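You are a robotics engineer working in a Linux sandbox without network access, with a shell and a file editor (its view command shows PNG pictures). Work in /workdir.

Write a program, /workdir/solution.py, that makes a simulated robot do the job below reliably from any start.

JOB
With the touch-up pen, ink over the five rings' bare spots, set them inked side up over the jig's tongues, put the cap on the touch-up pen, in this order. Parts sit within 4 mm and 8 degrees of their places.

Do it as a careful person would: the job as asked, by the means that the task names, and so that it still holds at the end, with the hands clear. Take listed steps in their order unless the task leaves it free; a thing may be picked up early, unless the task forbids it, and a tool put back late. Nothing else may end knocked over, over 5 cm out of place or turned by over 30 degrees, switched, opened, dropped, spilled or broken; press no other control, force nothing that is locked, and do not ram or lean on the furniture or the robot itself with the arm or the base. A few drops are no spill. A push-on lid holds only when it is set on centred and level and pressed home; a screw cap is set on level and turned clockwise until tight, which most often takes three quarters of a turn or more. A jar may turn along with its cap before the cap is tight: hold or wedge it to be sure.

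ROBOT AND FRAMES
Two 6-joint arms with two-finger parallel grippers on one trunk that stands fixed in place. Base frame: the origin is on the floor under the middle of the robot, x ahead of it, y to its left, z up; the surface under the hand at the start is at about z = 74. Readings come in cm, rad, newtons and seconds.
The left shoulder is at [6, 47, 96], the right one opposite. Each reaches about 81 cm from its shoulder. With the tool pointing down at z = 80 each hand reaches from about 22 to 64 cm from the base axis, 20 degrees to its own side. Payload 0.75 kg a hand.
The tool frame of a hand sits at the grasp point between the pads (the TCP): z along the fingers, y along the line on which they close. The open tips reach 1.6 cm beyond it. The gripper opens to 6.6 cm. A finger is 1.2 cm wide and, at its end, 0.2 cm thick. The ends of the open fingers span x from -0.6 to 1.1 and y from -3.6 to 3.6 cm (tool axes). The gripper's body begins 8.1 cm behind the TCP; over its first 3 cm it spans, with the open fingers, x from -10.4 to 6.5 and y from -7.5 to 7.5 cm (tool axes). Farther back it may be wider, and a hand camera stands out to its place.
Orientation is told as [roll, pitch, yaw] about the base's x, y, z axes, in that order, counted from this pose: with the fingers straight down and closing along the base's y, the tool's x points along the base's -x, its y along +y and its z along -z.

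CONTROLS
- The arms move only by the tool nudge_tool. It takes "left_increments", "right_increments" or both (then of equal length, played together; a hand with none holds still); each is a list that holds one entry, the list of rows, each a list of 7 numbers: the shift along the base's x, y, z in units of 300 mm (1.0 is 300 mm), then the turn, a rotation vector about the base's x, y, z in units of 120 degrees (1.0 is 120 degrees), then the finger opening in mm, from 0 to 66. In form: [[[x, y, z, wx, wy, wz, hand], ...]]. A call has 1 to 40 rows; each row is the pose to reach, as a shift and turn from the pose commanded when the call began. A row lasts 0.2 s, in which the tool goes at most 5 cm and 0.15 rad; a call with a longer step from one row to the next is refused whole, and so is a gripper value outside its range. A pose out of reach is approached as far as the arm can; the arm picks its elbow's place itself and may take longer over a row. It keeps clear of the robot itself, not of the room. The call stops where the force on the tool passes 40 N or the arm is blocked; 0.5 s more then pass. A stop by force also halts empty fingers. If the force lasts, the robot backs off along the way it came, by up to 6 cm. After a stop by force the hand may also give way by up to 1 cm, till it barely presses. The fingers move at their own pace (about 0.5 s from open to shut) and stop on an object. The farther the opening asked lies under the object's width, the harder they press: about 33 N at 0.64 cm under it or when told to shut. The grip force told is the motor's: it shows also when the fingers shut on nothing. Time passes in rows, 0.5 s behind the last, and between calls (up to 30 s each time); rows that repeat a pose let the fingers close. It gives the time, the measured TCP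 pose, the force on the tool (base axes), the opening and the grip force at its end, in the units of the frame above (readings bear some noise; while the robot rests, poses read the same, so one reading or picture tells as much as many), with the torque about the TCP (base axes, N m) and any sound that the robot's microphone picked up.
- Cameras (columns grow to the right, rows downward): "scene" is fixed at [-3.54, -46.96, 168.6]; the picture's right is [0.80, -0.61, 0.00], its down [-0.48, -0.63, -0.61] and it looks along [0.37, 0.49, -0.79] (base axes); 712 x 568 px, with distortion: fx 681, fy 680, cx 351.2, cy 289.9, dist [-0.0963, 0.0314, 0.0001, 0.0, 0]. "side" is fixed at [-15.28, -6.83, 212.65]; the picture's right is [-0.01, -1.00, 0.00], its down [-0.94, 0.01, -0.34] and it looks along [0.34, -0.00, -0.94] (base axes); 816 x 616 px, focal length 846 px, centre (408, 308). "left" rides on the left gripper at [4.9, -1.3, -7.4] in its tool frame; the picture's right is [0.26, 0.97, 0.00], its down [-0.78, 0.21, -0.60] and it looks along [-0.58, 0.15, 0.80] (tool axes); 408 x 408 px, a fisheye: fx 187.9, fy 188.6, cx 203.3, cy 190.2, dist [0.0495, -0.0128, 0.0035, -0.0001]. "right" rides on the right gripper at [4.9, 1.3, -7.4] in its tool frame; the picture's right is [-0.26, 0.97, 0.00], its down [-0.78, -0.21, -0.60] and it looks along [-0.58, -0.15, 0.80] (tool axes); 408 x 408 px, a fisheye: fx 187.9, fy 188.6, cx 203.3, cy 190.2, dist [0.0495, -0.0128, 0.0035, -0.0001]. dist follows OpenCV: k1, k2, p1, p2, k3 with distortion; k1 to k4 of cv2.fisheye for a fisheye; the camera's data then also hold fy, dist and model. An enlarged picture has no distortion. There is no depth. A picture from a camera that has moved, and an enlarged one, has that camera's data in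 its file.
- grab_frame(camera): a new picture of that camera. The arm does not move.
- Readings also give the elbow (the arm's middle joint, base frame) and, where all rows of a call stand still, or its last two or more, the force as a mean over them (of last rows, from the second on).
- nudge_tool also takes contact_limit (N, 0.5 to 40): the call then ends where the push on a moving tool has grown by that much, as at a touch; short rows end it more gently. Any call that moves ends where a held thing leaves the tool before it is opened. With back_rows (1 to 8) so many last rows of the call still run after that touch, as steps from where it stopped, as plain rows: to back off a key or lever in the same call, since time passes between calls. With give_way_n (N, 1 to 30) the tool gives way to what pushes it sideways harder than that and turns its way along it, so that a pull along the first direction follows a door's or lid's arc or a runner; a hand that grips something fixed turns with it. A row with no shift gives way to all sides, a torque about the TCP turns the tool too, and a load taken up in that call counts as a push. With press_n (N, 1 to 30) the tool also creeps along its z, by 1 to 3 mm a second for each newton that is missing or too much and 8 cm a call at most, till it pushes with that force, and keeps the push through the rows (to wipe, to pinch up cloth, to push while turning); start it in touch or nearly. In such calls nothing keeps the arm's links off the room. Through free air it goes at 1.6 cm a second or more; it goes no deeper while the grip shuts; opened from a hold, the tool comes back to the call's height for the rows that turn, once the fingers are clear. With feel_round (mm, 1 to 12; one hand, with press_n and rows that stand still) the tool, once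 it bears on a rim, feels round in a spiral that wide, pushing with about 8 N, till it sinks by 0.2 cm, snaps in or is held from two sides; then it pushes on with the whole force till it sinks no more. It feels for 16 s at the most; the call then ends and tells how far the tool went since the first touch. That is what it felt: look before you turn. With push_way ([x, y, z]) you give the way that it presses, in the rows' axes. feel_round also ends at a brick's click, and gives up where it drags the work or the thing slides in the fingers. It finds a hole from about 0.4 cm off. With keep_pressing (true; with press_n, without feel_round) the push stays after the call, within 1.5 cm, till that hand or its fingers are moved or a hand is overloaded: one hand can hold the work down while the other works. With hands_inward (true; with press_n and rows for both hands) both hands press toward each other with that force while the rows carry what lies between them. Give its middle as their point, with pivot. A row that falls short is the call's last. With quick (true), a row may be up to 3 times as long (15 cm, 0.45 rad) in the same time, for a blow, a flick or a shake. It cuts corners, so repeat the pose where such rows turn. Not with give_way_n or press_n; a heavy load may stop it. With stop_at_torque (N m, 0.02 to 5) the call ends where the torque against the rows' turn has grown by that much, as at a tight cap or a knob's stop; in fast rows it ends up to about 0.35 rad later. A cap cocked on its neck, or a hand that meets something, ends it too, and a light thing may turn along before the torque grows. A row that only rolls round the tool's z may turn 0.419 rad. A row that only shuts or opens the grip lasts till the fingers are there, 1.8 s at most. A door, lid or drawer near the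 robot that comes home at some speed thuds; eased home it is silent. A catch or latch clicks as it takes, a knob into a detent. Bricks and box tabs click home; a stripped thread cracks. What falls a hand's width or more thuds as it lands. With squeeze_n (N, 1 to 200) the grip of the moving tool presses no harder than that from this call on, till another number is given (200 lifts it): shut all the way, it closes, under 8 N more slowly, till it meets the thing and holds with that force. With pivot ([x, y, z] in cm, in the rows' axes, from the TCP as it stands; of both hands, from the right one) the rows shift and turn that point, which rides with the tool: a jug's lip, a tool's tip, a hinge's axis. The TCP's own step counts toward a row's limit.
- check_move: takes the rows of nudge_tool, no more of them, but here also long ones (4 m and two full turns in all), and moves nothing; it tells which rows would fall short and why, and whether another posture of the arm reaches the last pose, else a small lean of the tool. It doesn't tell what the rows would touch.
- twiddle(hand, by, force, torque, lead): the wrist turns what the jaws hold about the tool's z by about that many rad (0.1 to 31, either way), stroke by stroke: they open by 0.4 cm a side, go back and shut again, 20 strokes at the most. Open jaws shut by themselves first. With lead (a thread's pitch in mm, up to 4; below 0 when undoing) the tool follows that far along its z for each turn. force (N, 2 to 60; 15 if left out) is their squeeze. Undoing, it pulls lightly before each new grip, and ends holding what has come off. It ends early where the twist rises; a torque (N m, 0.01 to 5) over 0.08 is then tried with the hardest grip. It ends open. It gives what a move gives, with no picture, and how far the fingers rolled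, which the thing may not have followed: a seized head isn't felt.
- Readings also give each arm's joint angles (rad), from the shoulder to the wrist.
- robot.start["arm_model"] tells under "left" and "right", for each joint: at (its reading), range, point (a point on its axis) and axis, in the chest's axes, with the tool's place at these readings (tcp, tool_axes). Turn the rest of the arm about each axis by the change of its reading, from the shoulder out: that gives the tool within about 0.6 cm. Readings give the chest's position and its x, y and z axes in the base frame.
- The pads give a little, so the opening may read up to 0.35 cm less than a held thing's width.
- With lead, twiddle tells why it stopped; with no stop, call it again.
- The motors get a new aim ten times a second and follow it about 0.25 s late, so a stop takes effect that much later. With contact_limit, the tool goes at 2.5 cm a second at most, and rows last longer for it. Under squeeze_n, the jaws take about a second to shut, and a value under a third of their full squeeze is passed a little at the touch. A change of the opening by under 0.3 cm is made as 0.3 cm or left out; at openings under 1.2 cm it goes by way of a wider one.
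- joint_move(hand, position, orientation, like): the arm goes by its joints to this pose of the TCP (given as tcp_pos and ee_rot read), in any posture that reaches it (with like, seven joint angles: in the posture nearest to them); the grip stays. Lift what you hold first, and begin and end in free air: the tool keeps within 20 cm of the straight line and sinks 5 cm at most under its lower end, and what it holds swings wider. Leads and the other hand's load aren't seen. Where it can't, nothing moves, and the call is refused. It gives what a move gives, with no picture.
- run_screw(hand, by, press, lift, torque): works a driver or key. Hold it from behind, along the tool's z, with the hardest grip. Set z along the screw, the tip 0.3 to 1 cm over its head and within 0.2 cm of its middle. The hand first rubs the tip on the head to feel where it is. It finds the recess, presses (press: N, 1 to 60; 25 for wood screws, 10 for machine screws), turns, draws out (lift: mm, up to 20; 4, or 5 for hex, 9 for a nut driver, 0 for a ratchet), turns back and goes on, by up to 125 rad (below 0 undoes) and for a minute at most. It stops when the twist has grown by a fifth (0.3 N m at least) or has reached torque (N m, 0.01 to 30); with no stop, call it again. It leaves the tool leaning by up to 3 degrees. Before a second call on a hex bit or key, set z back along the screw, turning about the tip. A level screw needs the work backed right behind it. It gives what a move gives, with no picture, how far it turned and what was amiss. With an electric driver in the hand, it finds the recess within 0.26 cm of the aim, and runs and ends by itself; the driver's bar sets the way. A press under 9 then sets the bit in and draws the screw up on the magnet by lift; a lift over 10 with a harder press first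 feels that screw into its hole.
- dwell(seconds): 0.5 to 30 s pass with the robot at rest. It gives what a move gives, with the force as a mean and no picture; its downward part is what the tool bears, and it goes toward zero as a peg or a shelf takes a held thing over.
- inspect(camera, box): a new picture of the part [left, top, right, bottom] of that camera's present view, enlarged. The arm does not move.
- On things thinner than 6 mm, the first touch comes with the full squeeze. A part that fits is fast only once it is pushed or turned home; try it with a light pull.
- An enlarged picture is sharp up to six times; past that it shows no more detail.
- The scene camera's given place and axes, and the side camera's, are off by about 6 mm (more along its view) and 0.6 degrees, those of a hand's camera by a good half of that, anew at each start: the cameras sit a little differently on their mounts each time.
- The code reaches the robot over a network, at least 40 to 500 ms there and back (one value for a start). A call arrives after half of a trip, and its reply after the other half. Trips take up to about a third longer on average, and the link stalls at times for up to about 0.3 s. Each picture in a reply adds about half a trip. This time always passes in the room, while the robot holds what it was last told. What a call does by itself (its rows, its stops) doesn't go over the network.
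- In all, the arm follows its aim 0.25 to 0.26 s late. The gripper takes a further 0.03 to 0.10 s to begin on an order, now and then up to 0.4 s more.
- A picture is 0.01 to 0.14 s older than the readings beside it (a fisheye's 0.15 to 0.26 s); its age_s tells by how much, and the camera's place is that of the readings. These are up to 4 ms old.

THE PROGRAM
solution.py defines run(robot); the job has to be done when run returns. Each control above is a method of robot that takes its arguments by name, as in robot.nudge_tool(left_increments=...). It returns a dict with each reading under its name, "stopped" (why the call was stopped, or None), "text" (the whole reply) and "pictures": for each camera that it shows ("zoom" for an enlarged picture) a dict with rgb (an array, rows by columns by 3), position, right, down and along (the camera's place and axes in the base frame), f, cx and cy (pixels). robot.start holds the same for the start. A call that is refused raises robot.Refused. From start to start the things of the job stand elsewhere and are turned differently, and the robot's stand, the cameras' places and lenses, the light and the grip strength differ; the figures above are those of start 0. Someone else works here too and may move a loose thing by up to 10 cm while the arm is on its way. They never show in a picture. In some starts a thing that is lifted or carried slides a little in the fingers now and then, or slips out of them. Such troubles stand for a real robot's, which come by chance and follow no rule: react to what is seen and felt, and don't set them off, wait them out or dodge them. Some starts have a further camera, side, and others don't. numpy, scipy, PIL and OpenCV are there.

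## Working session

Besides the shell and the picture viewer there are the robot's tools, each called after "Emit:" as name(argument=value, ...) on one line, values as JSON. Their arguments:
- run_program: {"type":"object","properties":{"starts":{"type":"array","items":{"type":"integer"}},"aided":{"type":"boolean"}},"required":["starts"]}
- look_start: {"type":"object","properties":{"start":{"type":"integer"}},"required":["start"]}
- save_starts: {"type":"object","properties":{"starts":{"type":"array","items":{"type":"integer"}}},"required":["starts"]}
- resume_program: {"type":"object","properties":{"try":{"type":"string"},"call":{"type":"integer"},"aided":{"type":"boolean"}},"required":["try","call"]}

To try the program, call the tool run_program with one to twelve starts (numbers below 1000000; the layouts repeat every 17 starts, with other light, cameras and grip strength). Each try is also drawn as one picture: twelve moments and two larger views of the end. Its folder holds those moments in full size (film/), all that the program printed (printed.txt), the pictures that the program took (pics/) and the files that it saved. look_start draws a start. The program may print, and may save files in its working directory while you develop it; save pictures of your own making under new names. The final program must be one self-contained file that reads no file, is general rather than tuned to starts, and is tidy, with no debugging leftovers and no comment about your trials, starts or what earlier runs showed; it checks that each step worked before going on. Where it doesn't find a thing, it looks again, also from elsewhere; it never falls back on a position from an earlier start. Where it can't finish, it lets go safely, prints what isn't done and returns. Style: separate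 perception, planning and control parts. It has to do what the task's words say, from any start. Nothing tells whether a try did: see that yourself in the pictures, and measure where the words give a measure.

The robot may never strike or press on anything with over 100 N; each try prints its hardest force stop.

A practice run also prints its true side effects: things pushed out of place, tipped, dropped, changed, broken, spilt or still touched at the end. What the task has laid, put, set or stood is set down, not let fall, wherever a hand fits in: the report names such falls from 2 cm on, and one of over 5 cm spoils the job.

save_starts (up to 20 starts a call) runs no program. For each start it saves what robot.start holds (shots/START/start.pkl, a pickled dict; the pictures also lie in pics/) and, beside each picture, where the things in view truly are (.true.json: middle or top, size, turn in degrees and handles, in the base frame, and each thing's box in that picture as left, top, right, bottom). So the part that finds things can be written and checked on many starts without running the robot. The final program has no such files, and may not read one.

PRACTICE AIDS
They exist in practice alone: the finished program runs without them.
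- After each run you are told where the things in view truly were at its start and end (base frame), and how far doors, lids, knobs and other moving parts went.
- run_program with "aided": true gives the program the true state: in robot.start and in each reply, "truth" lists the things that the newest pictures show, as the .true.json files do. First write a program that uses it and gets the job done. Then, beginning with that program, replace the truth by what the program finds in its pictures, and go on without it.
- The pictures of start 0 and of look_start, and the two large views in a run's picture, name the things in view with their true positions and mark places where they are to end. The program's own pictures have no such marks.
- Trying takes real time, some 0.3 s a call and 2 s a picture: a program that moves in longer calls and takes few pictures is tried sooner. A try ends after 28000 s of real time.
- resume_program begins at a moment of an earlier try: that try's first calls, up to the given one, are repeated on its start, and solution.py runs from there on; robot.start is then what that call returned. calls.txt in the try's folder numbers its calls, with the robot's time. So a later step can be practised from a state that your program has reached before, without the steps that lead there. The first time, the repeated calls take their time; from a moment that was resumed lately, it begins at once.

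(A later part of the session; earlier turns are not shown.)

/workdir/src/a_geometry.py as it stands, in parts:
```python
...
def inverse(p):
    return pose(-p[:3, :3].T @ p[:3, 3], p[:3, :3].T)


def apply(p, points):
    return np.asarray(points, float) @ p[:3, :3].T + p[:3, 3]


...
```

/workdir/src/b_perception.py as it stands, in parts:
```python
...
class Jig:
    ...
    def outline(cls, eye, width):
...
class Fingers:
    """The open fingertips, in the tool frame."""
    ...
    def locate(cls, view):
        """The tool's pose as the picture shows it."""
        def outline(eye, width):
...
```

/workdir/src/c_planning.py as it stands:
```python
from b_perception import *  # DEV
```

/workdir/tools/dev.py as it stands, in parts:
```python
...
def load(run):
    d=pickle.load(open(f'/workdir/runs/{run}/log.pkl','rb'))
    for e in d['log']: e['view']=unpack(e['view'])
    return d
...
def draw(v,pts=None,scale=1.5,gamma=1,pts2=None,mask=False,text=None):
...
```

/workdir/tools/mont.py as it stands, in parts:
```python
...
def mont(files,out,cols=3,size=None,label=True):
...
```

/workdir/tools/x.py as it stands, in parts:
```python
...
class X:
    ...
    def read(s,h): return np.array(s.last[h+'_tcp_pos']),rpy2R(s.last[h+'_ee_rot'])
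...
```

```bash
cd /workdir; cat src/b_perception.py
```

```text
from a_geometry import *  # DEV


# ======================================================================================
# Perception
# ======================================================================================

def given_camera(picture):
    """The camera's pose as the robot reads it."""
    axes = np.array([picture[name] for name in ("right", "down", "along")], float).T
    return pose(picture["position"], Rotation.from_matrix(axes).as_matrix())


def finger_corners(opening, side, margin=0.0):
    """Corners of a hull round one finger, in the tool frame."""
    slices = ((1.6 + margin, -0.6, 0.6, 0.2), (-3.3, -0.9, 3.2, 2.4), (-6.5, -1.1, 3.2, 2.6))
    return np.array([(x, side * (opening / 2 + y), z) for z, low, high, thick in slices
                     for x in (low - margin, high + margin) for y in (-margin, thick + margin)])


class View:
    """A hand camera's picture, whole or enlarged, and the pose it was taken from."""

    def __init__(self, picture, q, tool, mount, opening):
        self.rgb = picture["rgb"].astype(np.float32)
        self.grey = self.rgb.mean(2)
        self.focal = np.array([picture["f"], picture.get("fy", picture["f"])])
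        self.centre = np.array([picture["cx"], picture["cy"]])
        self.fisheye = np.array(picture["dist"]) if picture.get("model") == "fisheye" else None
        self.q, self.tool, self.camera = q, tool, tool @ mount
        self.eye = self.camera[:3, 3]
        self.opening = opening
        self.clear = self.clear_of_hand(0.12)

    def project(self, points):
        local = (np.asarray(points, float) - self.eye) @ self.camera[:3, :3]
        if self.fisheye is None:
            return local[..., :2] / np.maximum(local[..., 2:], 0.1) * self.focal + self.centre
        off = np.linalg.norm(local[..., :2], axis=-1)
        angle = np.minimum(np.arctan2(off, local[..., 2]), 1.7)
        radius = angle * np.polyval(np.r_[self.fisheye[::-1], 1], angle**2)
        return local[..., :2] * (radius / (off + 1e-9))[..., None] * self.focal + self.centre

    def rays(self, pixels):
        xy = (np.asarray(pixels, float) - self.centre) / self.focal
        depth = np.ones(xy.shape[:-1] + (1,))
        if self.fisheye is not None:
            angle = radius = np.linalg.norm(xy, axis=-1, keepdims=True) + 1e-9
            for _ in range(6):
                angle = radius / np.polyval(np.r_[self.fisheye[::-1], 1], angle**2)
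            xy, depth = xy * np.sin(angle) / radius, np.cos(angle)
        return unit(np.concatenate([xy, depth], -1)) @ self.camera[:3, :3].T

    def on_level(self, pixels, height):
        rays = self.rays(pixels)
        return self.eye + rays * (height - self.eye[2]) / np.minimum(rays[..., 2:], -1e-3)

    def clear_of_hand(self, margin):
        """1 where the picture shows the room and not the gripper or the lens's rim."""
        rows, columns = self.grey.shape
        mask = np.ones((rows, columns), np.uint8)
        for side in (-1, 1):
            corners = apply(self.tool, finger_corners(self.opening, side, margin))
            mix = np.linspace(0, 1, 5)[:, None, None, None]
            pixels = self.project(mix * corners[:, None] + (1 - mix) * corners).reshape(-1, 2)
            hull = cv2.convexHull(np.clip(pixels, -4000, 4000).astype(np.int32))
            cv2.fillConvexPoly(mask, hull, 0)
        if self.fisheye is not None:
            v, u = np.mgrid[:rows, :columns]
            across, down = (u - self.centre[0]) / self.focal[0], (v - self.centre[1]) / self.focal[1]
            mask[(np.hypot(across, down) > 1.08) | (down > 0.7)] = 0
        mask[:3] = mask[-3:] = mask[:, :3] = mask[:, -3:] = 0
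        return mask

    def sample(self, image, pixels, order=1):
        return map_coordinates(image, [pixels[..., 1] - 0.5, pixels[..., 0] - 0.5],
                               order=order, mode="nearest")

    def shows(self, points):
        return self.sample(self.clear, self.project(points), 0) > 0

    def warp(self, image, points):
        """The image at a grid of points in the room."""
        pixels = np.clip(self.project(points) - 0.5, -9999, 9999).astype(np.float32)
        return cv2.remap(image, pixels[..., 0], pixels[..., 1], cv2.INTER_LINEAR)


@dataclass
class Edges:
    """Points on a thing's visible edges, the edges' directions and their brighter sides."""
    points: np.ndarray
    along: np.ndarray
    bright: np.ndarray

    @staticmethod
    def line(a, b, count, bright, trim=0.15):
        a, b = np.array(a, float), np.array(b, float)
        along = unit(b - a)
        points = np.linspace(a + trim * along, b - trim * along, count)
        return Edges(points, np.tile(along, (count, 1)), np.tile(np.array(bright, float), (count, 1)))

    @staticmethod
    def join(parts):
        return Edges(*(np.concatenate([getattr(p, name) for p in parts])
                       for name in ("points", "along", "bright")))

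    def where(self, keep):
        return Edges(self.points[keep], self.along[keep], self.bright[keep])


@dataclass
class Fit:
    """A fitted pose, the share of its edges found in place, and its covariance."""
    pose: np.ndarray
    score: float = 0.0
    count: int = 0
    covariance: np.ndarray = None


def behind_box(points, eye, low, high):
    """Which points a box hides from the eye."""
    sight = eye - points + 1e-9
    a, b = (np.array(low) - points) / sight, (np.array(high) - points) / sight
    enter, leave = np.minimum(a, b).max(1), np.maximum(a, b).min(1)
    return (enter < leave) & (leave > 0.004) & (enter < 1)


def find_edges(view, image, edges, place, width):
    """Search across each edge in view for the step in brightness that belongs to it."""
    edges = edges.where(view.shows(apply(place, edges.points)))
    pixels = view.project(apply(place, edges.points))
    along = unit(view.project(apply(place, edges.points + 0.02 * edges.along)) - pixels)
    normal = np.stack([-along[:, 1], along[:, 0]], 1)
    toward = view.project(apply(place, edges.points + 0.02 * edges.bright)) - pixels
    sign = np.sign((toward * normal).sum(1))[:, None]
    steps = np.arange(-width - 2, width + 2.01, 0.5)
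    line = pixels[:, None] + steps[:, None] * normal[:, None]
    profile = sum(view.sample(image, line + k * along[:, None]) for k in (-1.5, 0, 1.5)) / 3
    slope = 2 * gaussian_filter1d(profile, 1.6, axis=1, order=1, mode="nearest")
    slope = np.where(sign == 0, np.abs(slope), slope * sign) * view.sample(view.clear, line, 0)
    best = 3 + (slope * np.exp(-0.35 * (steps / width) ** 2))[:, 3:-3].argmax(1)
    index = np.arange(len(best))
    for _ in range(2):
        around = np.stack([slope[index, best + k] for k in (-1, 0, 1)], 1)
        best = np.clip(best + around.argmax(1) - 1, 1, len(steps) - 2)
    a, b, c = (slope[index, best + k] for k in (-1, 0, 1))
    offset = steps[best] + 0.5 * np.clip(0.5 * (a - c) / np.minimum(a - 2 * b + c, -1e-6), -1, 1)
    return edges.points, pixels + offset[:, None] * normal, normal, b


def align(views, outline, place, spread, widths, channel=lambda view: view.grey, weakest=2.5):
    """Move a thing's pose till its outline lies on the edges in the views.

    outline(eye, width) gives the edges as seen from a point of the thing's frame; spread
    says how far the pose may be off, per axis of nudged(); widths are search widths in pixels.
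    """
    guess, spread = place, np.maximum(spread, 1e-6)
    for width in widths:
        found, expected = [], 0
        for view in views:
            edges = outline(apply(inverse(place), view.eye), width)
            points, pixels, normal, strength = find_edges(view, channel(view), edges, place, width)
            keep = strength > weakest
            found.append((view, points[keep], pixels[keep], normal[keep]))
            expected += len(points)
        if sum(len(f[1]) for f in found) < 12:
            return Fit(guess)

        def misses(p):
            return np.concatenate([((view.project(apply(p, points)) - pixels) * normal).sum(1)
                                   for view, points, pixels, normal in found])

        scale = max(0.5, 0.2 * width)
        for _ in range(6):
            miss = misses(place)
            slopes = np.stack([misses(nudged(place, 1e-4 * e)) - miss for e in np.eye(6)], 1) / 1e-4
            weighted = slopes.T / (scale**2 + miss**2) / 4
            information = weighted @ slopes + np.diag(spread**-2.0)
            pull = weighted @ miss + difference(place, guess) / spread**2
            place = nudged(place, -np.linalg.solve(information, pull))
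    good = int((np.abs(misses(place)) < 0.5 * width).sum())
    return Fit(place, good / max(expected, 1), good, np.linalg.inv(information))


class Jig:
    """The drying jig. Its frame lies on the table: y along the plate, the label toward -x."""

    HALF = np.array([3.787, 20.525])
    HEIGHT, BEVEL = 0.695, 0.26
    LABEL = (-3.571, -2.249, 9.508)
    TONGUES = np.array([(0.145, 7.6 * k, 0.0) for k in (2, 1, 0, -1, -2)])
    TOP = np.array([0.511, 1.556, 3.016])
    SHOULDER = np.array([0.754, 1.801, 2.646])

    @classmethod
    def outline(cls, eye, width):
        parts = []
        near, far, half = cls.LABEL
        for side in (-1, 1):
            for axis, count in ((0, 50), (1, 12)):
                angle = np.arctan2(cls.HALF[axis] - eye[axis] * side, eye[2])
                middle = cls.BEVEL if angle < 0 else cls.HEIGHT - cls.BEVEL
                ends = np.full((2, 3), middle + cls.BEVEL * np.sin(angle))
                ends[:, axis] = side * (cls.HALF[axis] - cls.BEVEL * (1 - np.cos(angle)))
                ends[:, 1 - axis] = -cls.HALF[1 - axis], cls.HALF[1 - axis]
                parts.append(Edges.line(*ends, count, side * np.eye(3)[axis], 0.4))
            y, x = side * half, far if side > 0 else near
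            parts.append(Edges.line((near, y, cls.HEIGHT), (far, y, cls.HEIGHT), 5, (0, -side, 0)))
            parts.append(Edges.line((x, -half, cls.HEIGHT), (x, half, cls.HEIGHT), 24, (-side, 0, 0)))
            for foot in cls.TONGUES if width < 5 else ():
                a, b = foot + cls.TOP * (side, side, 1), foot + cls.TOP * (side, -side, 1)
                parts.append(Edges.line(a, b, 7, (-side, 0, 0)))
                parts.append(Edges.line(a, foot + cls.TOP * (-side, side, 1), 4, (0, -side, 0)))
        edges = Edges.join(parts)
        hidden = np.zeros(len(edges.points), bool)
        for foot in cls.TONGUES:
            for size in (cls.TOP - 0.03, cls.SHOULDER - 0.08):
                hidden |= behind_box(edges.points, eye, foot - size * (1, 1, 0), foot + size)
        return edges.where(~hidden)

    @classmethod
    def fit(cls, view, place, spread, widths):
        return align([view], cls.outline, place, spread, widths, lambda v: v.rgb[..., 0])


class Fingers:
    """The open fingertips, in the tool frame."""

    BACK, FRONT, REACH = -0.23, 0.73, 1.6

    @classmethod
    def locate(cls, view):
        """The tool's pose as the picture shows it."""
        def outline(eye, width):
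            parts = []
            for side in (-1, 1):
                y = side * view.opening / 2
                back, front = np.array([cls.BACK, y, cls.REACH]), np.array([cls.FRONT, y, cls.REACH])
                outer = front + (0, side * 0.2, 0)
                parts += [Edges.line(back, front, 10, UP, 0.12),
                          Edges.line(back, back + (-0.215, 0, -1.0), 8, (-1, 0, 0)),
                          Edges.line(outer, outer + (0.37, side * 0.43, -1.0), 8, (1, 0, 0))]
            return Edges.join(parts)

        view.clear = np.pad(np.ones(np.array(view.grey.shape) - 6, np.uint8), 3)
        return align([view], outline, view.tool, np.r_[[0.5] * 3, [0.004] * 3], (30, 16, 8, 4, 2, 2))


def rounded_rim(points, outward, radius, eye, height):
    """Silhouette of an upright wall whose upper and lower edges are rounded."""
    sight = eye - points - (0, 0, height / 2)
    angle = np.arctan2(-(sight * outward).sum(1), sight[:, 2])[:, None]
    middle = np.where(angle < 0, radius, height - radius)
    return points - outward * radius * (1 - np.cos(angle)) + UP * (middle + radius * np.sin(angle))


class Ring:
    """A ring. Its frame lies under the middle of its hole, x toward the bowed bar."""

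    THICK, OUTER_ROUND, INNER_ROUND = 0.5, 0.25, 0.1
    HOLE = np.array([0.83, 1.88])
    HALF_OUTLINE = np.array([
        (-1.54, 0.0), (-1.54, 0.8), (-1.52, 1.6), (-1.49, 2.2), (-1.40, 2.48), (-1.2, 2.64), (-0.9, 2.67),
        (-0.2, 2.63), (0.5, 2.56), (1.05, 2.46), (1.4, 2.28), (1.65, 1.95), (1.8, 1.4), (1.89, 0.7), (1.93, 0.0)])

    @classmethod
    def outline(cls, eye, width):
        loop = np.r_[cls.HALF_OUTLINE, cls.HALF_OUTLINE[-2::-1] * (1, -1)]
        hole = cls.HOLE * np.array([(-1, -1), (1, -1), (1, 1), (-1, 1), (-1, -1)])
        parts = []
        for corners, radius, trim in ((loop, cls.OUTER_ROUND, 0.1), (hole, cls.INNER_ROUND, 0.3)):
            corners = np.c_[corners, np.zeros(len(corners))]
            edges = Edges.join([Edges.line(a, b, int(np.linalg.norm(b - a) / 0.25) + 1,
                                           np.cross(UP, unit(b - a)), trim)
                                for a, b in zip(corners, corners[1:])])
            edges.points = rounded_rim(edges.points, edges.bright, radius, eye, cls.THICK)
            parts.append(edges)
        return Edges.join(parts)
```

```bash
cd /workdir; cat src/d_control.py; cat tools/dev.py; cat tools/exp.py; cat tools/mont.py
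```

```text
from c_planning import *  # DEV


# ======================================================================================
# Control
# ======================================================================================

class Trouble(Exception):
    """A step did not work."""


class Arm:
    """One arm: friction-compensated moves, the gripper and the hand camera."""

    OPEN = 66.0
    COUNT = 0.0015

    def __init__(self, robot, hand):
        start = robot.start
        self.robot, self.hand = robot, hand
        self.chain = Chain(start["arm_model"][hand], np.array(start["chest position"], float))
        self.note(start)
        self.lens = start["pictures"][hand]
        self.model = Calibration(self.chain, inverse(self.read_pose) @ given_camera(self.lens))
        self.commanded, self.aim = self.read_pose, self.q
        self.heading = np.zeros(6)
        self.lag_error = np.zeros((2, 6))
        self.opening = self.OPEN

    def note(self, reply):
        def get(name):
            return np.array(reply[f"{self.hand}_{name}"], float)

        self.reply = reply  # DEV
        self.q = self.chain.angles(get("joint angles"))
        self.width = float(get("gripper_width"))
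        self.force = get("wrist_force")
        axes = Rotation.from_euler("xyz", get("ee_rot")).as_matrix() @ tool_axes(0, 0)
        self.read_pose = pose(get("tcp_pos"), axes)

    def note_creep(self, read_pose):
        """Follow the joints' creep since the last move from a pose that a picture tells."""
        before, now = self.chain.solve(self.read_pose), self.chain.solve(read_pose)
        if before is not None and now is not None and np.abs(now - before).max() < 0.05:
            self.q, self.read_pose = self.q + now - before, read_pose

    @property
    def tool(self):
        return self.model.tool(self.q)

    def lag(self, q, heading):
        """Reading minus command of each joint after a move in the given directions."""
        wrist = self.chain.links(q)[1]
        stretch = np.linalg.norm((wrist - self.chain.shoulder)[:2]) / 60
        rising = np.array([-2.5, 7 * stretch, -1, -0.5, -3.5, -4]) / 1000 + self.lag_error[0]
        falling = np.array([2.5, 15 + 35 * stretch, 12, 4, 4.5, 3]) / 1000 + self.lag_error[1]
        return np.where(heading > 0, rising, falling)

    def send(self, aims, **options):
        """Play joint aims as rows; raises Trouble if the arm is stopped on the way."""
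        poses, last = [], self.aim
        for aim in aims:
            step = difference(self.chain.forward(aim), self.chain.forward(last))
            count = int(max(np.linalg.norm(step[:3]) / 4.4, np.linalg.norm(step[3:]) / 0.13)) + 1
            poses += [self.chain.forward(q) for q in np.linspace(last, aim, count + 1)[1:]]
            last = aim
        while poses:
            steps = [difference(p, self.commanded) for p in poses[:40]]
            steps = list(itertools.takewhile(lambda s: np.linalg.norm(s[3:]) < 2.0, steps))
            rows = [[*(s[:3] / 30).tolist(), *(s[3:] / np.radians(120)).tolist(), self.opening]
                    for s in steps]
            reply = self.robot.nudge_tool(**{f"{self.hand}_increments": [rows]}, **options)
            self.note(reply)
            if reply["stopped"]:
                self.commanded, self.aim, self.heading = self.read_pose, self.q, np.zeros(6)
                raise Trouble(f"the {self.hand} arm was stopped: {reply['stopped']}")
            self.commanded, poses = poses[len(rows) - 1], poses[len(rows):]
        self.aim = last

    def follow(self, path, learn=True, hold=0, **options):
        """Move so that the joints read the path's angles, one entry a row."""
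        aims, start = [], self.q
        anchor, lag, heading = self.q, self.q - self.aim, self.heading
        for q in path:
            moving = np.abs(q - anchor) > 0.8 * self.COUNT
            turned = moving & (np.sign(q - anchor) != heading)
            heading = np.where(moving, np.sign(q - anchor), heading)
            far = np.abs(q - start) > 0.06
            lag = np.where(turned | (far & moving), self.lag(q, heading), lag)
            anchor = np.where(moving, q, anchor)
            aim = q - lag
            aim[2] = max(aim[2], self.chain.bend + 0.08)
            aims.append(aim)
        self.send(aims + aims[-1:] * hold, **options)
        self.heading = heading
        if learn:
            moved = (self.q - start) * heading > 1.5 * self.COUNT
            stuck = (path[-1] - self.q) * heading > self.COUNT
            error = np.clip(self.q - self.aim - self.lag(self.q, heading), -0.012, 0.012)
            for side, sign in enumerate((1, -1)):
                self.lag_error[side] += 0.6 * error * ((moved | stuck) & (heading == sign))

    def angles_for(self, tool):
        q = self.model.solve(tool)
        if q is None:
            raise Trouble(f"a pose is out of the {self.hand} arm's reach")
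        return q

    def glide(self, waypoints, pace=3.0, **options):
        """Move by joints through the waypoints, easing in and out; pace is in cm a row."""
        points = np.array([self.q] + list(waypoints))
        lengths = np.abs(np.diff(points, axis=0) * (60, 60, 45, 28, 28, 26)).max(1) + 1e-6
        marks = np.r_[0, np.cumsum(lengths)]
        count = int(np.ceil(marks[-1] / pace))
        speed = np.minimum(np.minimum(np.arange(count + 2), np.arange(count + 2)[::-1]) + 1, 3)
        gone = np.cumsum(speed) / speed.sum() * marks[-1]
        self.follow(np.stack([np.interp(gone, marks, column) for column in points.T], 1), **options)

    def line(self, tool, pace=1.5, **options):
        """Move the tool in a straight line."""
        now = self.tool
        step = difference(tool, now)
        count = int(np.linalg.norm(step[:3])) + 1
        self.glide([self.angles_for(nudged(now, step * k / count)) for k in range(1, count + 1)],
                   pace, **options)

    def wrist_step(self, point, shift):
        """Joint step, mostly of the wrist, that moves a point of the tool frame by a level shift."""
        here = apply(self.tool, point)
        joints, ease = [0, 3, 4], np.array([0.2, 1.0, 1.0])
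        slopes = np.stack([apply(self.model.tool(self.q + 1e-4 * np.eye(6)[j]), point) - here
                           for j in joints], 1)[:2] / 1e-4
        step = np.zeros(6)
        step[joints] = ease * (np.linalg.pinv(slopes * ease) @ shift[:2])
        return step

    def settle(self, tool, tolerance=0.06, point=(0, 0, 0), height=0.15, tries=8):
        """Correct until a point of the tool frame is where the given tool pose puts it.

        Shoulder and elbow have wide dead bands, so small level errors are left to the wrist.
        """
        for _ in range(tries):
            miss = apply(tool, point) - apply(self.tool, point)
            level = np.linalg.norm(miss[:2])
            if level > 0.4 or miss[2] > height or np.linalg.norm(difference(tool, self.tool)[3:]) > 0.03:
                goal = self.angles_for(tool)
                self.follow([np.where(np.abs(goal - self.q) > 2 * self.COUNT, goal, self.q)])
            elif miss[2] < -height:
                self.sink(-0.7 * miss[2])
            elif level > tolerance:
                self.follow([self.q + 0.8 * self.wrist_step(point, miss)])
            else:
                return True
        return False

    def sink(self, depth, rows=1, **options):
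        """Lower the command without any other correction."""
        step = self.angles_for(raised(self.tool, -depth)) - self.q
        heading = np.where(np.abs(step) > self.COUNT, np.sign(step), self.heading)
        start = self.aim.copy()
        for j in (1, 2):
            if heading[j] != self.heading[j]:
                start[j] = self.q[j] - self.lag(self.q, heading)[j]
        self.send([start + step * k / rows for k in range(1, rows + 1)], **options)
        self.heading[1:3] = heading[1:3]

    def grip(self, opening, rows=3, **options):
        self.opening = float(np.clip(opening, 0, self.OPEN))
        self.send([self.aim] * rows, **options)

    def view_of(self, picture):
        return View(picture, self.q, self.tool, self.model.mount, self.width)

    def look(self, points=None, margin=6):
        """A new picture: the whole view, or one enlarged round the given points."""
        if points is None:
            reply = self.robot.grab_frame(camera=self.hand)
            picture = reply["pictures"][self.hand]
        else:
            pixels = self.view_of(self.lens).project(points)
            size = self.lens["rgb"].shape[0]
            half = np.clip(np.ptp(pixels, axis=0).max() / 2 + margin, 30, size / 2 - 1)
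            middle = np.clip((pixels.min(0) + pixels.max(0)) / 2, half, size - half)
            box = [int(round(v)) for v in (*(middle - half), *(middle + half))]
            reply = self.robot.inspect(camera=self.hand, box=box)
            picture = reply["pictures"]["zoom"]
        self.note_creep(given_camera(picture) @ inverse(self.model.given_mount))
        self.last_truth = reply.get("truth")  # DEV
        return self.view_of(picture)
"""dev helpers on top of src"""
import sys,pickle; sys.path[:0]=['/workdir/src','/workdir/tools']
from d_control import *
import d_control
from PIL import Image
np.set_printoptions(precision=2,suppress=True,linewidth=170)
D=np.radians
LOG=[]
def keep(v,tag,**kw):
    LOG.append(dict(tag=tag,view=pack(v),**kw)); return v
def pack(v):
    d=dict(v.__dict__); d['rgb']=v.rgb.astype(np.uint8); d.pop('grey'); return d
def unpack(d):
    v=View.__new__(View); v.__dict__.update(d); v.rgb=d['rgb'].astype(np.float32); v.grey=v.rgb.mean(2); return v
def save(**kw): pickle.dump(dict(log=LOG,**kw),open('log.pkl','wb'))
def load(run):
    d=pickle.load(open(f'/workdir/runs/{run}/log.pkl','rb'))
    for e in d['log']: e['view']=unpack(e['view'])
    return d
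def truth(r,name): return [t for t in r['truth'] if t['name']==name]
def draw(v,pts=None,scale=1.5,gamma=1,pts2=None,mask=False,text=None):
    im=np.clip(255*(v.rgb/255)**gamma,0,255).astype(np.uint8)
    if mask: im[v.clear==0]=im[v.clear==0]*[1,.5,.5]+[0,0,60]
    im=cv2.resize(im,None,fx=scale,fy=scale,interpolation=cv2.INTER_CUBIC)
    for P,c in((pts,(255,0,0)),(pts2,(0,255,0))):
        if P is not None and len(P):
            for u in np.clip(v.project(np.atleast_2d(P)),-999,999): cv2.circle(im,(int(u[0]*scale*16-8),int(u[1]*scale*16-8)),14,c,-1,cv2.LINE_AA,4)
    if text: cv2.putText(im,text,(4,14),0,.45,(255,0,255),1,cv2.LINE_AA)
    return im
def cube(c,h): return np.array(c)+np.array(list(itertools.product((-1,1),repeat=3)))*h
def aim_cam(arm,eye,yaw,tilt):
    T=pose((0,0,0),tool_axes(yaw,tilt)); return shifted(T,np.array(eye)-(T@arm.model.mount)[:3,3])
def calibrate(arm,jig):
    s=1 if arm.hand=='left' else -1
    for yaw,tilt,back,h,dy in ((20,10,16,28,4),(55,20,16,26,8),(-10,20,16,24,10),(10,35,14,20,6),(35,5,8,26,10),(85,12,8,25,12),(-30,10,10,28,14),(45,35,12,17,0),(20,15,10,18,12),(60,25,14,20,-4)):
        yaw=-s*D(yaw); c=jig[:3,3]+[0,s*dy,0]
        for k in range(14):
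            T=aim_cam(arm,c-np.array([np.cos(yaw),np.sin(yaw),0])*back+[-k*.5,s*k*1.5,h],yaw,D(tilt)); q=arm.model.solve(T)
            if q is not None and q[2]>.55 and q[4]>.35 and T[0,3]<jig[0,3]+2: break
        else: print('no view'); continue
        arm.glide([q],hold=1); v=keep(arm.look(),'cal',hand=arm.hand)
        first=len(arm.model.sightings)<3
        f=Jig.fit(v,jig,np.r_[[3]*3,[.1]*3] if first else np.r_[[.4]*3,[.015]*3],(20,14,10,6,4,2.5,2) if first else (8,4,2.5,2))
        if f.score>.7: arm.model.learn(arm.q,f.pose,f.covariance,jig)
        print(arm.hand,round(f.score,2),f.count,difference(f.pose,jig)*[1,1,1,57,57,57],round(arm.model.misfit,2))
    print(arm.model.values*np.r_[[57.3]*6,[1]*6,[57.3]*3])
def dump_arms(*arms,name='arms.pkl',**kw):
    out=[]
    for a in arms: d=dict(a.__dict__); d.pop('robot'); d.pop('reply',None); out.append(d)
    pickle.dump((out,kw),open(name,'wb'))
def load_arms(robot,run):
    out,kw=pickle.load(open(f'/workdir/runs/{run}/arms.pkl','rb')); A=[]
    for d in out: a=Arm.__new__(Arm); a.__dict__.update(d); a.robot=robot; A.append(a)
    return A,kw
def triangulate(obs):
    A=np.zeros((3,3));b=np.zeros(3)
    for v,uv in obs:
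        r=v.rays(np.array(uv,float)); M=np.eye(3)-np.outer(r,r); A+=M; b+=M@v.eye
    X=np.linalg.solve(A,b); return X,[np.round(v.project(X)-uv,1) for v,uv in obs]
from dev import *
def run(robot):
    try: go(robot)
    finally: save(start=robot.start)
def go(robot):
    S=robot.start; L,R=Arm(robot,'left'),Arm(robot,'right')
    J=truth(S,'drying jig')[0]['centre']; jig=flat_pose(J[0],J[1],0)
    home={a:a.model.solve(pose([30,48*s,108],tool_axes(0,0))) for a,s in((L,1),(R,-1))}
    rings=truth(S,'coated ring'); H=np.array(truth(S,'pen holder')[0]['centre'])
    R.glide([home[R]])
    def safe(a,q):
        T=a.model.tool(q); up=lambda P:a.model.solve(raised(P,max(0,99-P[2,3])))
        a.glide([v for v in (up(a.tool),up(T),q) if v is not None],hold=1)
    for a,s in ((L,1),(R,-1)):
        calibrate(a,jig); n=0
        for r in sorted(rings,key=lambda r:-s*r['centre'][1])[:2]:
            c=np.array(r['centre']); az=np.arctan2(c[1]-47*s,c[0]-6)
            if np.linalg.norm(c[:2]-H[:2])<17: continue
            for dyaw,tilt,back,h in ((0,0,0,19),(0,20,8,14)):
                y=az+D(dyaw); T=aim_cam(a,c-np.array([np.cos(y),np.sin(y),0])*back+[0,0,h],y,D(tilt)); q=a.model.solve(T)
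                if q is None or q[2]<.5: continue
                if tilt==0: safe(a,q)
                else: a.glide([q],hold=1)
                v=keep(a.look(cube(c,[3,3,0]),0),'ring',hand=a.hand,truth=[t for t in a.last_truth if t['name']=='coated ring'])
        # blank place: fingers and touch
        best=None
        for x in np.arange(J[0]-19,J[0]-9,2):
            for y in np.arange(-25,26,2):
                p=np.array([x,s*(22+y),74]); d=min([np.linalg.norm(p[:2]-np.array(r['centre'][:2])) for r in rings]+[np.linalg.norm(p[:2]-H[:2])-9])
                if 30<np.linalg.norm(p[:2]-[6,47*s])<55 and x>28 and (best is None or d>best[0]): best=d,p
        p=best[1]; az=np.arctan2(p[1]-47*s,p[0]-6)
        T=pose(p+[0,0,1.6],tool_axes(az,0)); safe(a,a.angles_for(raised(T,3))); a.line(raised(T,1.0))
        keep(a.look(apply(a.tool,[[x,y,z] for x in(-1,1) for y in(-3.8,3.8) for z in (1.6,0)])),'finger',hand=a.hand,values=a.model.values)
        for side in(-1,1): keep(a.look(apply(a.tool,[[x,side*3.4,z] for x in(-1,1) for z in (1.6,0)])),'finger1',hand=a.hand,values=a.model.values)
        a.grip(0,4); a.line(raised(T,.4),.5); o=[]
        for k in range(5): a.sink(.2,2); o.append('%.2f/%.0f'%(apply(a.tool,[[x,0,1.6] for x in(-.6,.6)])[:,2].min()-74,a.force[2]))
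        print('touch',p,o); LOG[-1]['touch']=apply(a.tool,[[x,0,1.6] for x in(-.6,.6)])[:,2].min()-74
        a.line(raised(T,5)); a.grip(66)
        if a is L: safe(a,home[a])
    for yaw,tilt,back,h in ((20,0,8,28),(60,20,16,22),(-20,20,16,22)):
        yaw=D(yaw); q=R.model.solve(aim_cam(R,H-np.array([np.cos(yaw),np.sin(yaw),0])*back+[0,0,h],yaw,D(tilt)))
        if q is None or q[2]<.5 or R.model.tool(q)[0,3]<22: continue
        safe(R,q); keep(R.look(cube(H+[0,0,2],[4,6,5]),0),'holder',truth=R.last_truth)
    dump_arms(L,R,jig=jig)
import sys
from PIL import Image, ImageDraw
def mont(files,out,cols=3,size=None,label=True):
    ims=[Image.open(f).convert('RGB') if isinstance(f,str) else Image.fromarray(f) for f in files]
    if size: ims=[im.resize((size,int(size*im.height/im.width)),Image.LANCZOS) for im in ims]
    w=max(i.width for i in ims);h=max(i.height for i in ims)
    rows=(len(ims)+cols-1)//cols
    W=Image.new('RGB',(cols*w,rows*h))
    d=ImageDraw.Draw(W)
    for k,im in enumerate(ims):
        W.paste(im,((k%cols)*w,(k//cols)*h))
        if label and isinstance(files[k],str): d.text(((k%cols)*w+3,(k//cols)*h+3),files[k].split('/')[-1],fill=(255,0,0))
    W.save(out)
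if __name__=='__main__':
    mont(sys.argv[4:],sys.argv[1],int(sys.argv[2]),int(sys.argv[3]) or None)
```

View /workdir/start0/pics/000_scene.png

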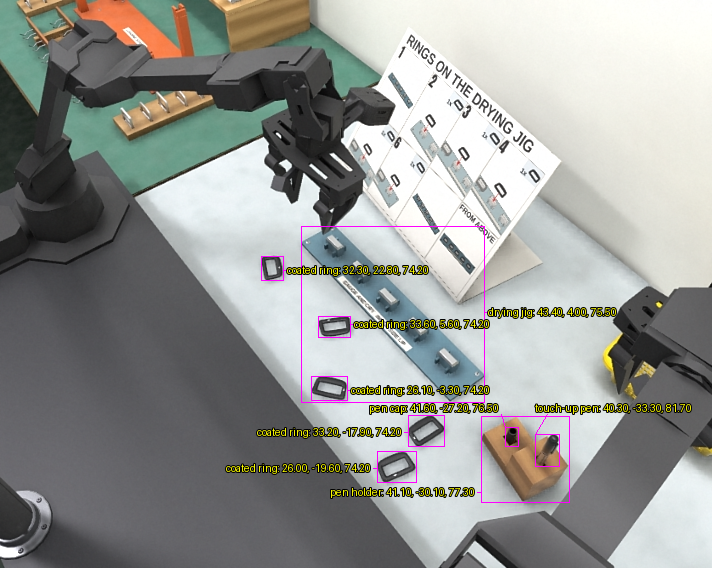

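View /workdir/start0/pics/000_side.png

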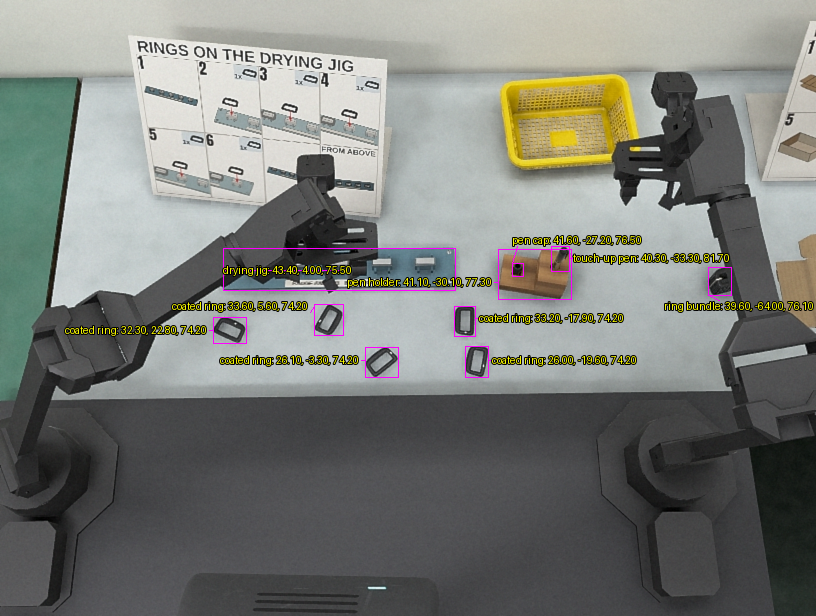

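```bash
cd /workdir; cat tools/x.py; cat tools/baring.py; ls shots/0 shots/0/pics; cat shots/0/pics/000_scene.true.json | head -c 3500
```

```text
"""helpers for experiments"""
import numpy as np, pickle, cv2
from scipy.spatial.transform import Rotation as Rot
R0=np.diag([-1.,1.,-1.])
def rpy2R(r): return Rot.from_euler('xyz',r).as_matrix()@R0
def R2rpy(R): return Rot.from_matrix(R@R0).as_euler('xyz')
def toolR(yaw,tilt=0,roll=0):
    return Rot.from_euler('xyz',[roll,-tilt,yaw],degrees=True).as_matrix()@R0
def camR(p): return np.array([p['right'],p['down'],p['along']]).T
def project(p,X):
    c=(np.atleast_2d(X)-p['position'])@camR(p)
    m=p.get('model')
    if m=='fisheye':
        r=np.hypot(c[:,0],c[:,1]); th=np.arctan2(r,c[:,2]); k=p['dist']
        d=th*(1+k[0]*th**2+k[1]*th**4+k[2]*th**6+k[3]*th**8)
        xy=c[:,:2]*(d/np.maximum(r,1e-9))[:,None]
    else:
        xy=c[:,:2]/c[:,2:]
        if m=='radial':
            k=p['dist']; r2=(xy**2).sum(1); xy=xy*(1+k[0]*r2+k[1]*r2**2+k[4]*r2**3)[:,None]
    return xy*[p['f'],p.get('fy',p['f'])]+[p['cx'],p['cy']]
class X:
    def __init__(s,robot):
        s.r=robot; s.last=robot.start; s.log=[]
        s.cmd={h:(np.array(robot.start[h+'_tcp_pos']),rpy2R(robot.start[h+'_ee_rot'])) for h in('left','right')}
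        s.grip={'left':66,'right':66}
        s.fish={h:robot.start['pictures'][h] for h in('left','right')} if 'left' in robot.start.get('pictures',{}) else {}
    def read(s,h): return np.array(s.last[h+'_tcp_pos']),rpy2R(s.last[h+'_ee_rot'])
    def go(s,h,p,R=None,grip=None,step=3.,hold=2,**kw):
        p0,Ra=s.cmd[h]; p=np.array(p,float); R=Ra if R is None else R
        if grip is not None: s.grip[h]=grip
        rv=Rot.from_matrix(R@Ra.T).as_rotvec()
        n=int(max(1,np.ceil(np.linalg.norm(p-p0)/step),np.ceil(np.linalg.norm(rv)/0.12)))
        rows=[[*((p-p0)*k/n/30),*(rv*k/n/np.radians(120)),s.grip[h]] for k in range(1,n+1)]
        rows=[[float(v) for v in r] for r in rows]
        rows+=[rows[-1]]*hold
        s.last=s.r.nudge_tool(**{h+'_increments':[rows]},**kw); s.cmd[h]=(p,R)
        if s.last['stopped']: print('stopped',s.last['stopped'])
        return s.last
    def rows(s,h,poses,**kw):
        p0,Ra=s.cmd[h]
        rows=[[float(v) for v in (*((p-p0)/30),*(Rot.from_matrix(R@Ra.T).as_rotvec()/np.radians(120)),s.grip[h])] for p,R in poses]
        s.last=s.r.nudge_tool(**{h+'_increments':[rows]},**kw); s.cmd[h]=poses[-1]
        if s.last['stopped']: print('stopped',s.last['stopped'])
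        return s.last
    def jm(s,h,p,R):
        s.last=s.r.joint_move(hand=h,position=[float(v) for v in p],orientation=[float(v) for v in R2rpy(R)]); s.cmd[h]=(np.array(p,float),R)
    def pic(s,cam,box=None,tag=''):
        r=s.r.grab_frame(camera=cam) if box is None else s.r.inspect(camera=cam,box=[int(round(v)) for v in box])
        p=list(r['pictures'].values())[0]
        s.log.append(dict(cam=cam,box=box,pic=p,tag=tag,read={k:v for k,v in s.last.items() if k not in('pictures','text')},truth=r.get('truth'),cmd=dict(s.cmd)))
        if box is None and cam in('left','right'): s.fish[cam]=p
        return p
    def at(s,cam,P,half,tag=''):
        p=s.fish[cam] if cam in s.fish else s.r.start['pictures'][cam]
        u,v=project(p,P)[0]; H,W=p['rgb'].shape[:2]
        u=np.clip(u,half,W-half); v=np.clip(v,half,H-half)
        return s.pic(cam,[u-half,v-half,u+half,v+half],tag)
    def save(s,name='log.pkl'): pickle.dump(dict(log=s.log,start=s.r.start),open(name,'wb'))

import json
from PIL import Image, ImageDraw
def loadpic(f):
    p=json.load(open(f.replace('.png','.json')))
    for k in('position','right','down','along','dist'):
        if k in p: p[k]=np.array(p[k],float)
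    p['rgb']=np.array(Image.open(f).convert('RGB')); return p
def ortho(p,c,half,z,res,yaw=0):
    """top-down view, image right = -y, up = +x"""
    n0=int(2*half[0]*res); n1=int(2*half[1]*res)
    a=half[0]-(np.arange(n0)+.5)/res; b=half[1]-(np.arange(n1)+.5)/res
    A,B=np.meshgrid(a,b,indexing='ij'); cs,sn=np.cos(np.radians(yaw)),np.sin(np.radians(yaw))
    P=np.stack([c[0]+cs*A-sn*B,c[1]+sn*A+cs*B,np.full_like(A,z)],-1).reshape(-1,3)
    uv=project(p,P).reshape(n0,n1,2).astype(np.float32)
    return cv2.remap(p['rgb'],uv[...,0]-.5,uv[...,1]-.5,cv2.INTER_CUBIC)
def grid(im,res,half,step=1.0):
    im=im.copy(); H,W=im.shape[:2]
    for k in np.arange(-50,50,step):
        u=int(round((half[1]-k)*res)); v=int(round((half[0]-k)*res))
        c=(255,0,0) if abs(k)<1e-6 else (255,255,0)
        if 0<=u<W: im[::3,u]=c; cv2.putText(im,f'{k:g}',(u+2,12),0,.4,(255,0,0))
        if 0<=v<H: im[v,::3]=c; cv2.putText(im,f'{k:g}',(2,v-2),0,.4,(255,0,0))
    return im

IDX=[0,1,3,4,5,6]
class Kin:
    def __init__(s,S,h):
        m=S['arm_model'][h]; ch=np.array([0,0,96.])
        s.at=np.array(m['at'])[IDX]; s.ax=np.array(m['axis'])[IDX]; s.ax/=np.linalg.norm(s.ax,axis=1)[:,None]; s.pt=np.array(m['point'])[IDX]+ch
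        s.tcp=m['tcp']+ch; s.R=Rot.from_matrix(np.array(m['tool_axes']).T).as_matrix()
    def fk(s,q):
        R=np.eye(3);t=np.zeros(3);A=[];P=[]
        for a,o,d in zip(s.ax,s.pt,q-s.at):
            A.append(R@a);P.append(R@o+t); Q=cv2.Rodrigues(a*d)[0]; t=t+R@(o-Q@o); R=R@Q
        p=R@s.tcp+t; A=np.array(A)
        return p,R@s.R,np.r_[np.cross(A,p-np.array(P)).T,A.T]
    def ik(s,p,R,q):
        q=np.array(q,float)
        for _ in range(60):
            a,B,J=s.fk(q); e=np.r_[p-a,Rot.from_matrix(R@B.T).as_rotvec()]
            if np.abs(e).max()<1e-7: break
            d=np.linalg.solve(J,e); q+=d*min(1,.3/np.abs(d).max())
        return q
import sys; sys.path.insert(0,'/workdir/tools')
from dev import *
from mont import mont
V=[]
for s in (0,2,3,6,10,13,15):
    for k,e in enumerate(load(f'015_start{s}')['log']):
        if e['tag']=='ring':
            v=e['view']; c=v.on_level(np.array([204,204.]),74.25); t=min(e['truth'],key=lambda t:np.linalg.norm(np.array(t['centre'])-c))
            T=flat_pose(*t['centre'][:2],D(t['yaw']+90))@pose((-.2,0,0)); V.append([s,k,v,T,T])
SP=np.r_[.5,.5,.15,.004,.004,.1]
H0=Ring.HALF_OUTLINE.copy(); N=unit(np.gradient(H0,axis=0)[:,::-1]*[-1,1]); N[0]=(-1,0);N[-1]=(1,0)
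def setp(p):
    Ring.HALF_OUTLINE=H0+N*p[:15,None]; Ring.HOLE=p[15:17]; Ring.OUTER_ROUND,Ring.INNER_ROUND,Ring.THICK=p[17:20]
p=np.r_[np.zeros(15),.83,1.88,.24,.1,.5]; p0=p.copy()
# freeze counts
oline=Edges.line; counts=[]
def rec(a,b,n,*r): counts.append(n); return oline(a,b,n,*r)
Edges.line=staticmethod(rec); Ring.outline(np.array([0,0,20.]),2); cyc=itertools.cycle(counts)
Edges.line=staticmethod(lambda a,b,n,*r: oline(a,b,next(cyc),*r))
for it in range(4):
    setp(p); A=np.diag(1/np.r_[[.2]*17,.05,.1,.02]**2); b=-A@(p-p0); rms=[];dz=[]
    for w in V:
        v=w[2]; f=align([v],Ring.outline,w[4],SP,(14,8,4,2,2)); T=w[3]=f.pose; eye=apply(inverse(T),v.eye)
        E=Ring.outline(eye,2); vis=v.shows(apply(T,E.points)); _,px,nr,st=find_edges(v,v.grey,E,T,2)
        def miss(T): return ((v.project(apply(T,Ring.outline(eye,2).points[vis]))-px)*nr).sum(1)
        m=miss(T); Jp=np.stack([miss(nudged(T,1e-4*e))-m for e in np.eye(6)],1)/1e-4; Jm=[]
        for e in np.eye(20): setp(p+1e-4*e); Jm.append((miss(T)-m)/1e-4)
        setp(p); Jm=np.array(Jm).T; W=(st>3)/(.25+m**2)/4
        Hpp=Jp.T*W@Jp+np.diag(SP**-2.); Hpm=Jp.T*W@Jm; gp=Jp.T@(W*m)+difference(T,w[4])/SP**2
        A+=Jm.T*W@Jm-Hpm.T@np.linalg.solve(Hpp,Hpm); b-=Jm.T@(W*m)-Hpm.T@np.linalg.solve(Hpp,gp); rms.append(np.median(np.abs(m))*1.48); dz.append(T[2,3]-74)
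    p=p+np.linalg.solve(A,b); print(np.mean(rms),np.mean(dz),np.std(dz),np.round(p[15:],3).tolist())
setp(p); print([tuple(r) for r in np.round(Ring.HALF_OUTLINE,3).tolist()])
for w in V: print(w[0],w[1],'%.1f'%(w[2].eye[2]-74),(difference(w[3],w[4])*[1,1,1,57,57,57]).round(2),end=' | ' if V.index(w)%2==0 else '\n')
mont([draw(w[2],apply(w[3],Ring.outline(apply(inverse(w[3]),w[2].eye),2).points),1.3,.6) for w in V[1:12:4]],'/tmp/m.png',3)
shots/0:
pics
start.pkl

shots/0/pics:
000_left.json
000_left.png
000_left.true.json
000_right.json
000_right.png
000_right.true.json
000_scene.json
000_scene.png
000_scene.true.json
000_side.json
000_side.png
000_side.true.json
{"time_s": 0.0, "things": [{"name": "touch-up pen", "centre": [40.3, -33.3, 81.7], "size": [1.6, 1.3, 14.1], "yaw": -101.0, "tilt": 178, "foot_top_z": [74.6, 88.7], "box": [535, 434, 559, 466]}, {"name": "drying jig", "centre": [43.4, 4.0, 75.5], "size": [41.0, 7.5, 3.0], "yaw": -90.0, "tilt": 0, "foot_top_z": [74.0, 77.0], "box": [301, 226, 484, 402]}, {"name": "coated ring", "centre": [32.3, 22.8, 74.2], "size": [5.4, 3.5, 0.5], "yaw": -115.0, "tilt": 0, "foot_top_z": [74.0, 74.5], "box": [261, 256, 283, 280]}, {"name": "coated ring", "centre": [33.2, -17.9, 74.2], "size": [5.4, 3.5, 0.5], "yaw": -4.0, "tilt": 0, "foot_top_z": [74.0, 74.5], "box": [408, 415, 444, 446]}, {"name": "coated ring", "centre": [33.6, 5.6, 74.2], "size": [5.4, 3.5, 0.5], "yaw": 152.0, "tilt": 0, "foot_top_z": [74.0, 74.5], "box": [318, 316, 350, 337]}, {"name": "coated ring", "centre": [26.1, -3.3, 74.2], "size": [5.4, 3.5, 0.5], "yaw": -51.0, "tilt": 0, "foot_top_z": [74.0, 74.5], "box": [311, 376, 347, 400]}, {"name": "coated ring", "centre": [26.0, -19.6, 74.2], "size": [5.4, 3.5, 0.5], "yaw": -13.0, "tilt": 0, "foot_top_z": [74.0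, 74.5], "box": [377, 451, 416, 482]}, {"name": "pen holder", "centre": [41.1, -30.1, 77.3], "size": [11.0, 6.0, 6.6], "yaw": -101.0, "tilt": 0, "foot_top_z": [74.0, 80.6], "box": [481, 416, 569, 502]}, {"name": "pen cap", "centre": [41.6, -27.2, 76.5], "size": [1.6, 1.3, 4.1], "yaw": -101.0, "tilt": 180, "foot_top_z": [74.5, 78.6], "box": [505, 427, 518, 446]}, {"name": "ring bundle", "centre": [39.6, -64.0, 76.1], "size": [5.4, 3.5, 4.2], "yaw": -75.0, "tilt": 0, "foot_top_z": [74.0, 78.2]}]}
```

```bash
cd /workdir; python - <<'E'
import re
s=open('src/b_perception.py').read()
a=s.index("    THICK, OUTER_ROUND, INNER_ROUND = 0.5"); b=s.index("    @classmethod\n    def outline(cls, eye, width):\n        loop")
s=s[:a]+'''    THICK, OUTER_ROUND, INNER_ROUND = 0.509, 0.247, 0.19
    HOLE = np.array([0.821, 1.892])
    HALF_OUTLINE = np.array([
        (-1.602, 0), (-1.594, 0.801), (-1.577, 1.602), (-1.549, 2.208), (-1.428, 2.498),
        (-1.206, 2.657), (-0.9, 2.697), (-0.2, 2.635), (0.502, 2.573), (1.063, 2.502),
        (1.441, 2.328), (1.717, 1.98), (1.844, 1.408), (1.905, 0.701), (1.931, 0)])

'''+s[b:]
open('src/b_perception.py','w').write(s)
E
cat > /tmp/t1.py <<'E'
import sys; sys.path.insert(0,'/workdir/tools')
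from dev import *
from mont import mont
ims=[]
for s in (0,2,3,6,10,13,15):
    for k,e in enumerate(load(f'015_start{s}')['log']):
        if e['tag']=='finger':
            v=e['view']; f=Fingers.locate(v); d=inverse(v.tool)@f.pose
            print(s,e['hand'],round(f.score,2),f.count,d[:3,3],np.sqrt(np.diag(f.covariance))[:3] if f.covariance is not None else None, v.opening)
            if len(ims)<3: ims.append(draw(v,apply(f.pose,[[x,y*v.opening/2,1.6] for x in(-.23,.73) for y in(-1,1)]),1.2,.6))
mont(ims,'/tmp/m.png',3)
E
python /tmp/t1.py
```

```text
0 left 0.73 38 [-0.07 -0.11  0.07] [0.01 0.01 0.02] 6.6
0 right 0.75 39 [-0.    0.09  0.14] [0.01 0.01 0.02] 6.6
2 left 0.77 40 [0.13 0.06 0.07] [0.01 0.01 0.02] 6.61
2 right 0.79 41 [0.08 0.08 0.01] [0.01 0.01 0.02] 6.61
3 left 0.77 40 [-0.02 -0.05 -0.02] [0.01 0.01 0.02] 6.6
3 right 0.71 37 [ 0.02  0.03 -0.21] [0.01 0.01 0.02] 6.6
6 left 0.65 34 [-0.06  0.08 -0.06] [0.01 0.01 0.02] 6.59
6 right 0.69 36 [0.03 0.12 0.12] [0.01 0.01 0.02] 6.59
10 left 0.75 39 [0.18 0.06 0.38] [0.01 0.01 0.02] 6.6
10 right 0.69 36 [0.09 0.03 0.15] [0.01 0.01 0.02] 6.6
13 left 0.69 36 [ 0.    0.05 -0.03] [0.01 0.01 0.02] 6.6
13 right 0.69 36 [0.02 0.09 0.05] [0.01 0.01 0.02] 6.6
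15 left 0.73 38 [ 0.06  0.14 -0.02] [0.01 0.01 0.02] 6.61
15 right 0.81 42 [-0.09  0.1  -0.07] [0.01 0.01 0.02] 6.61
```

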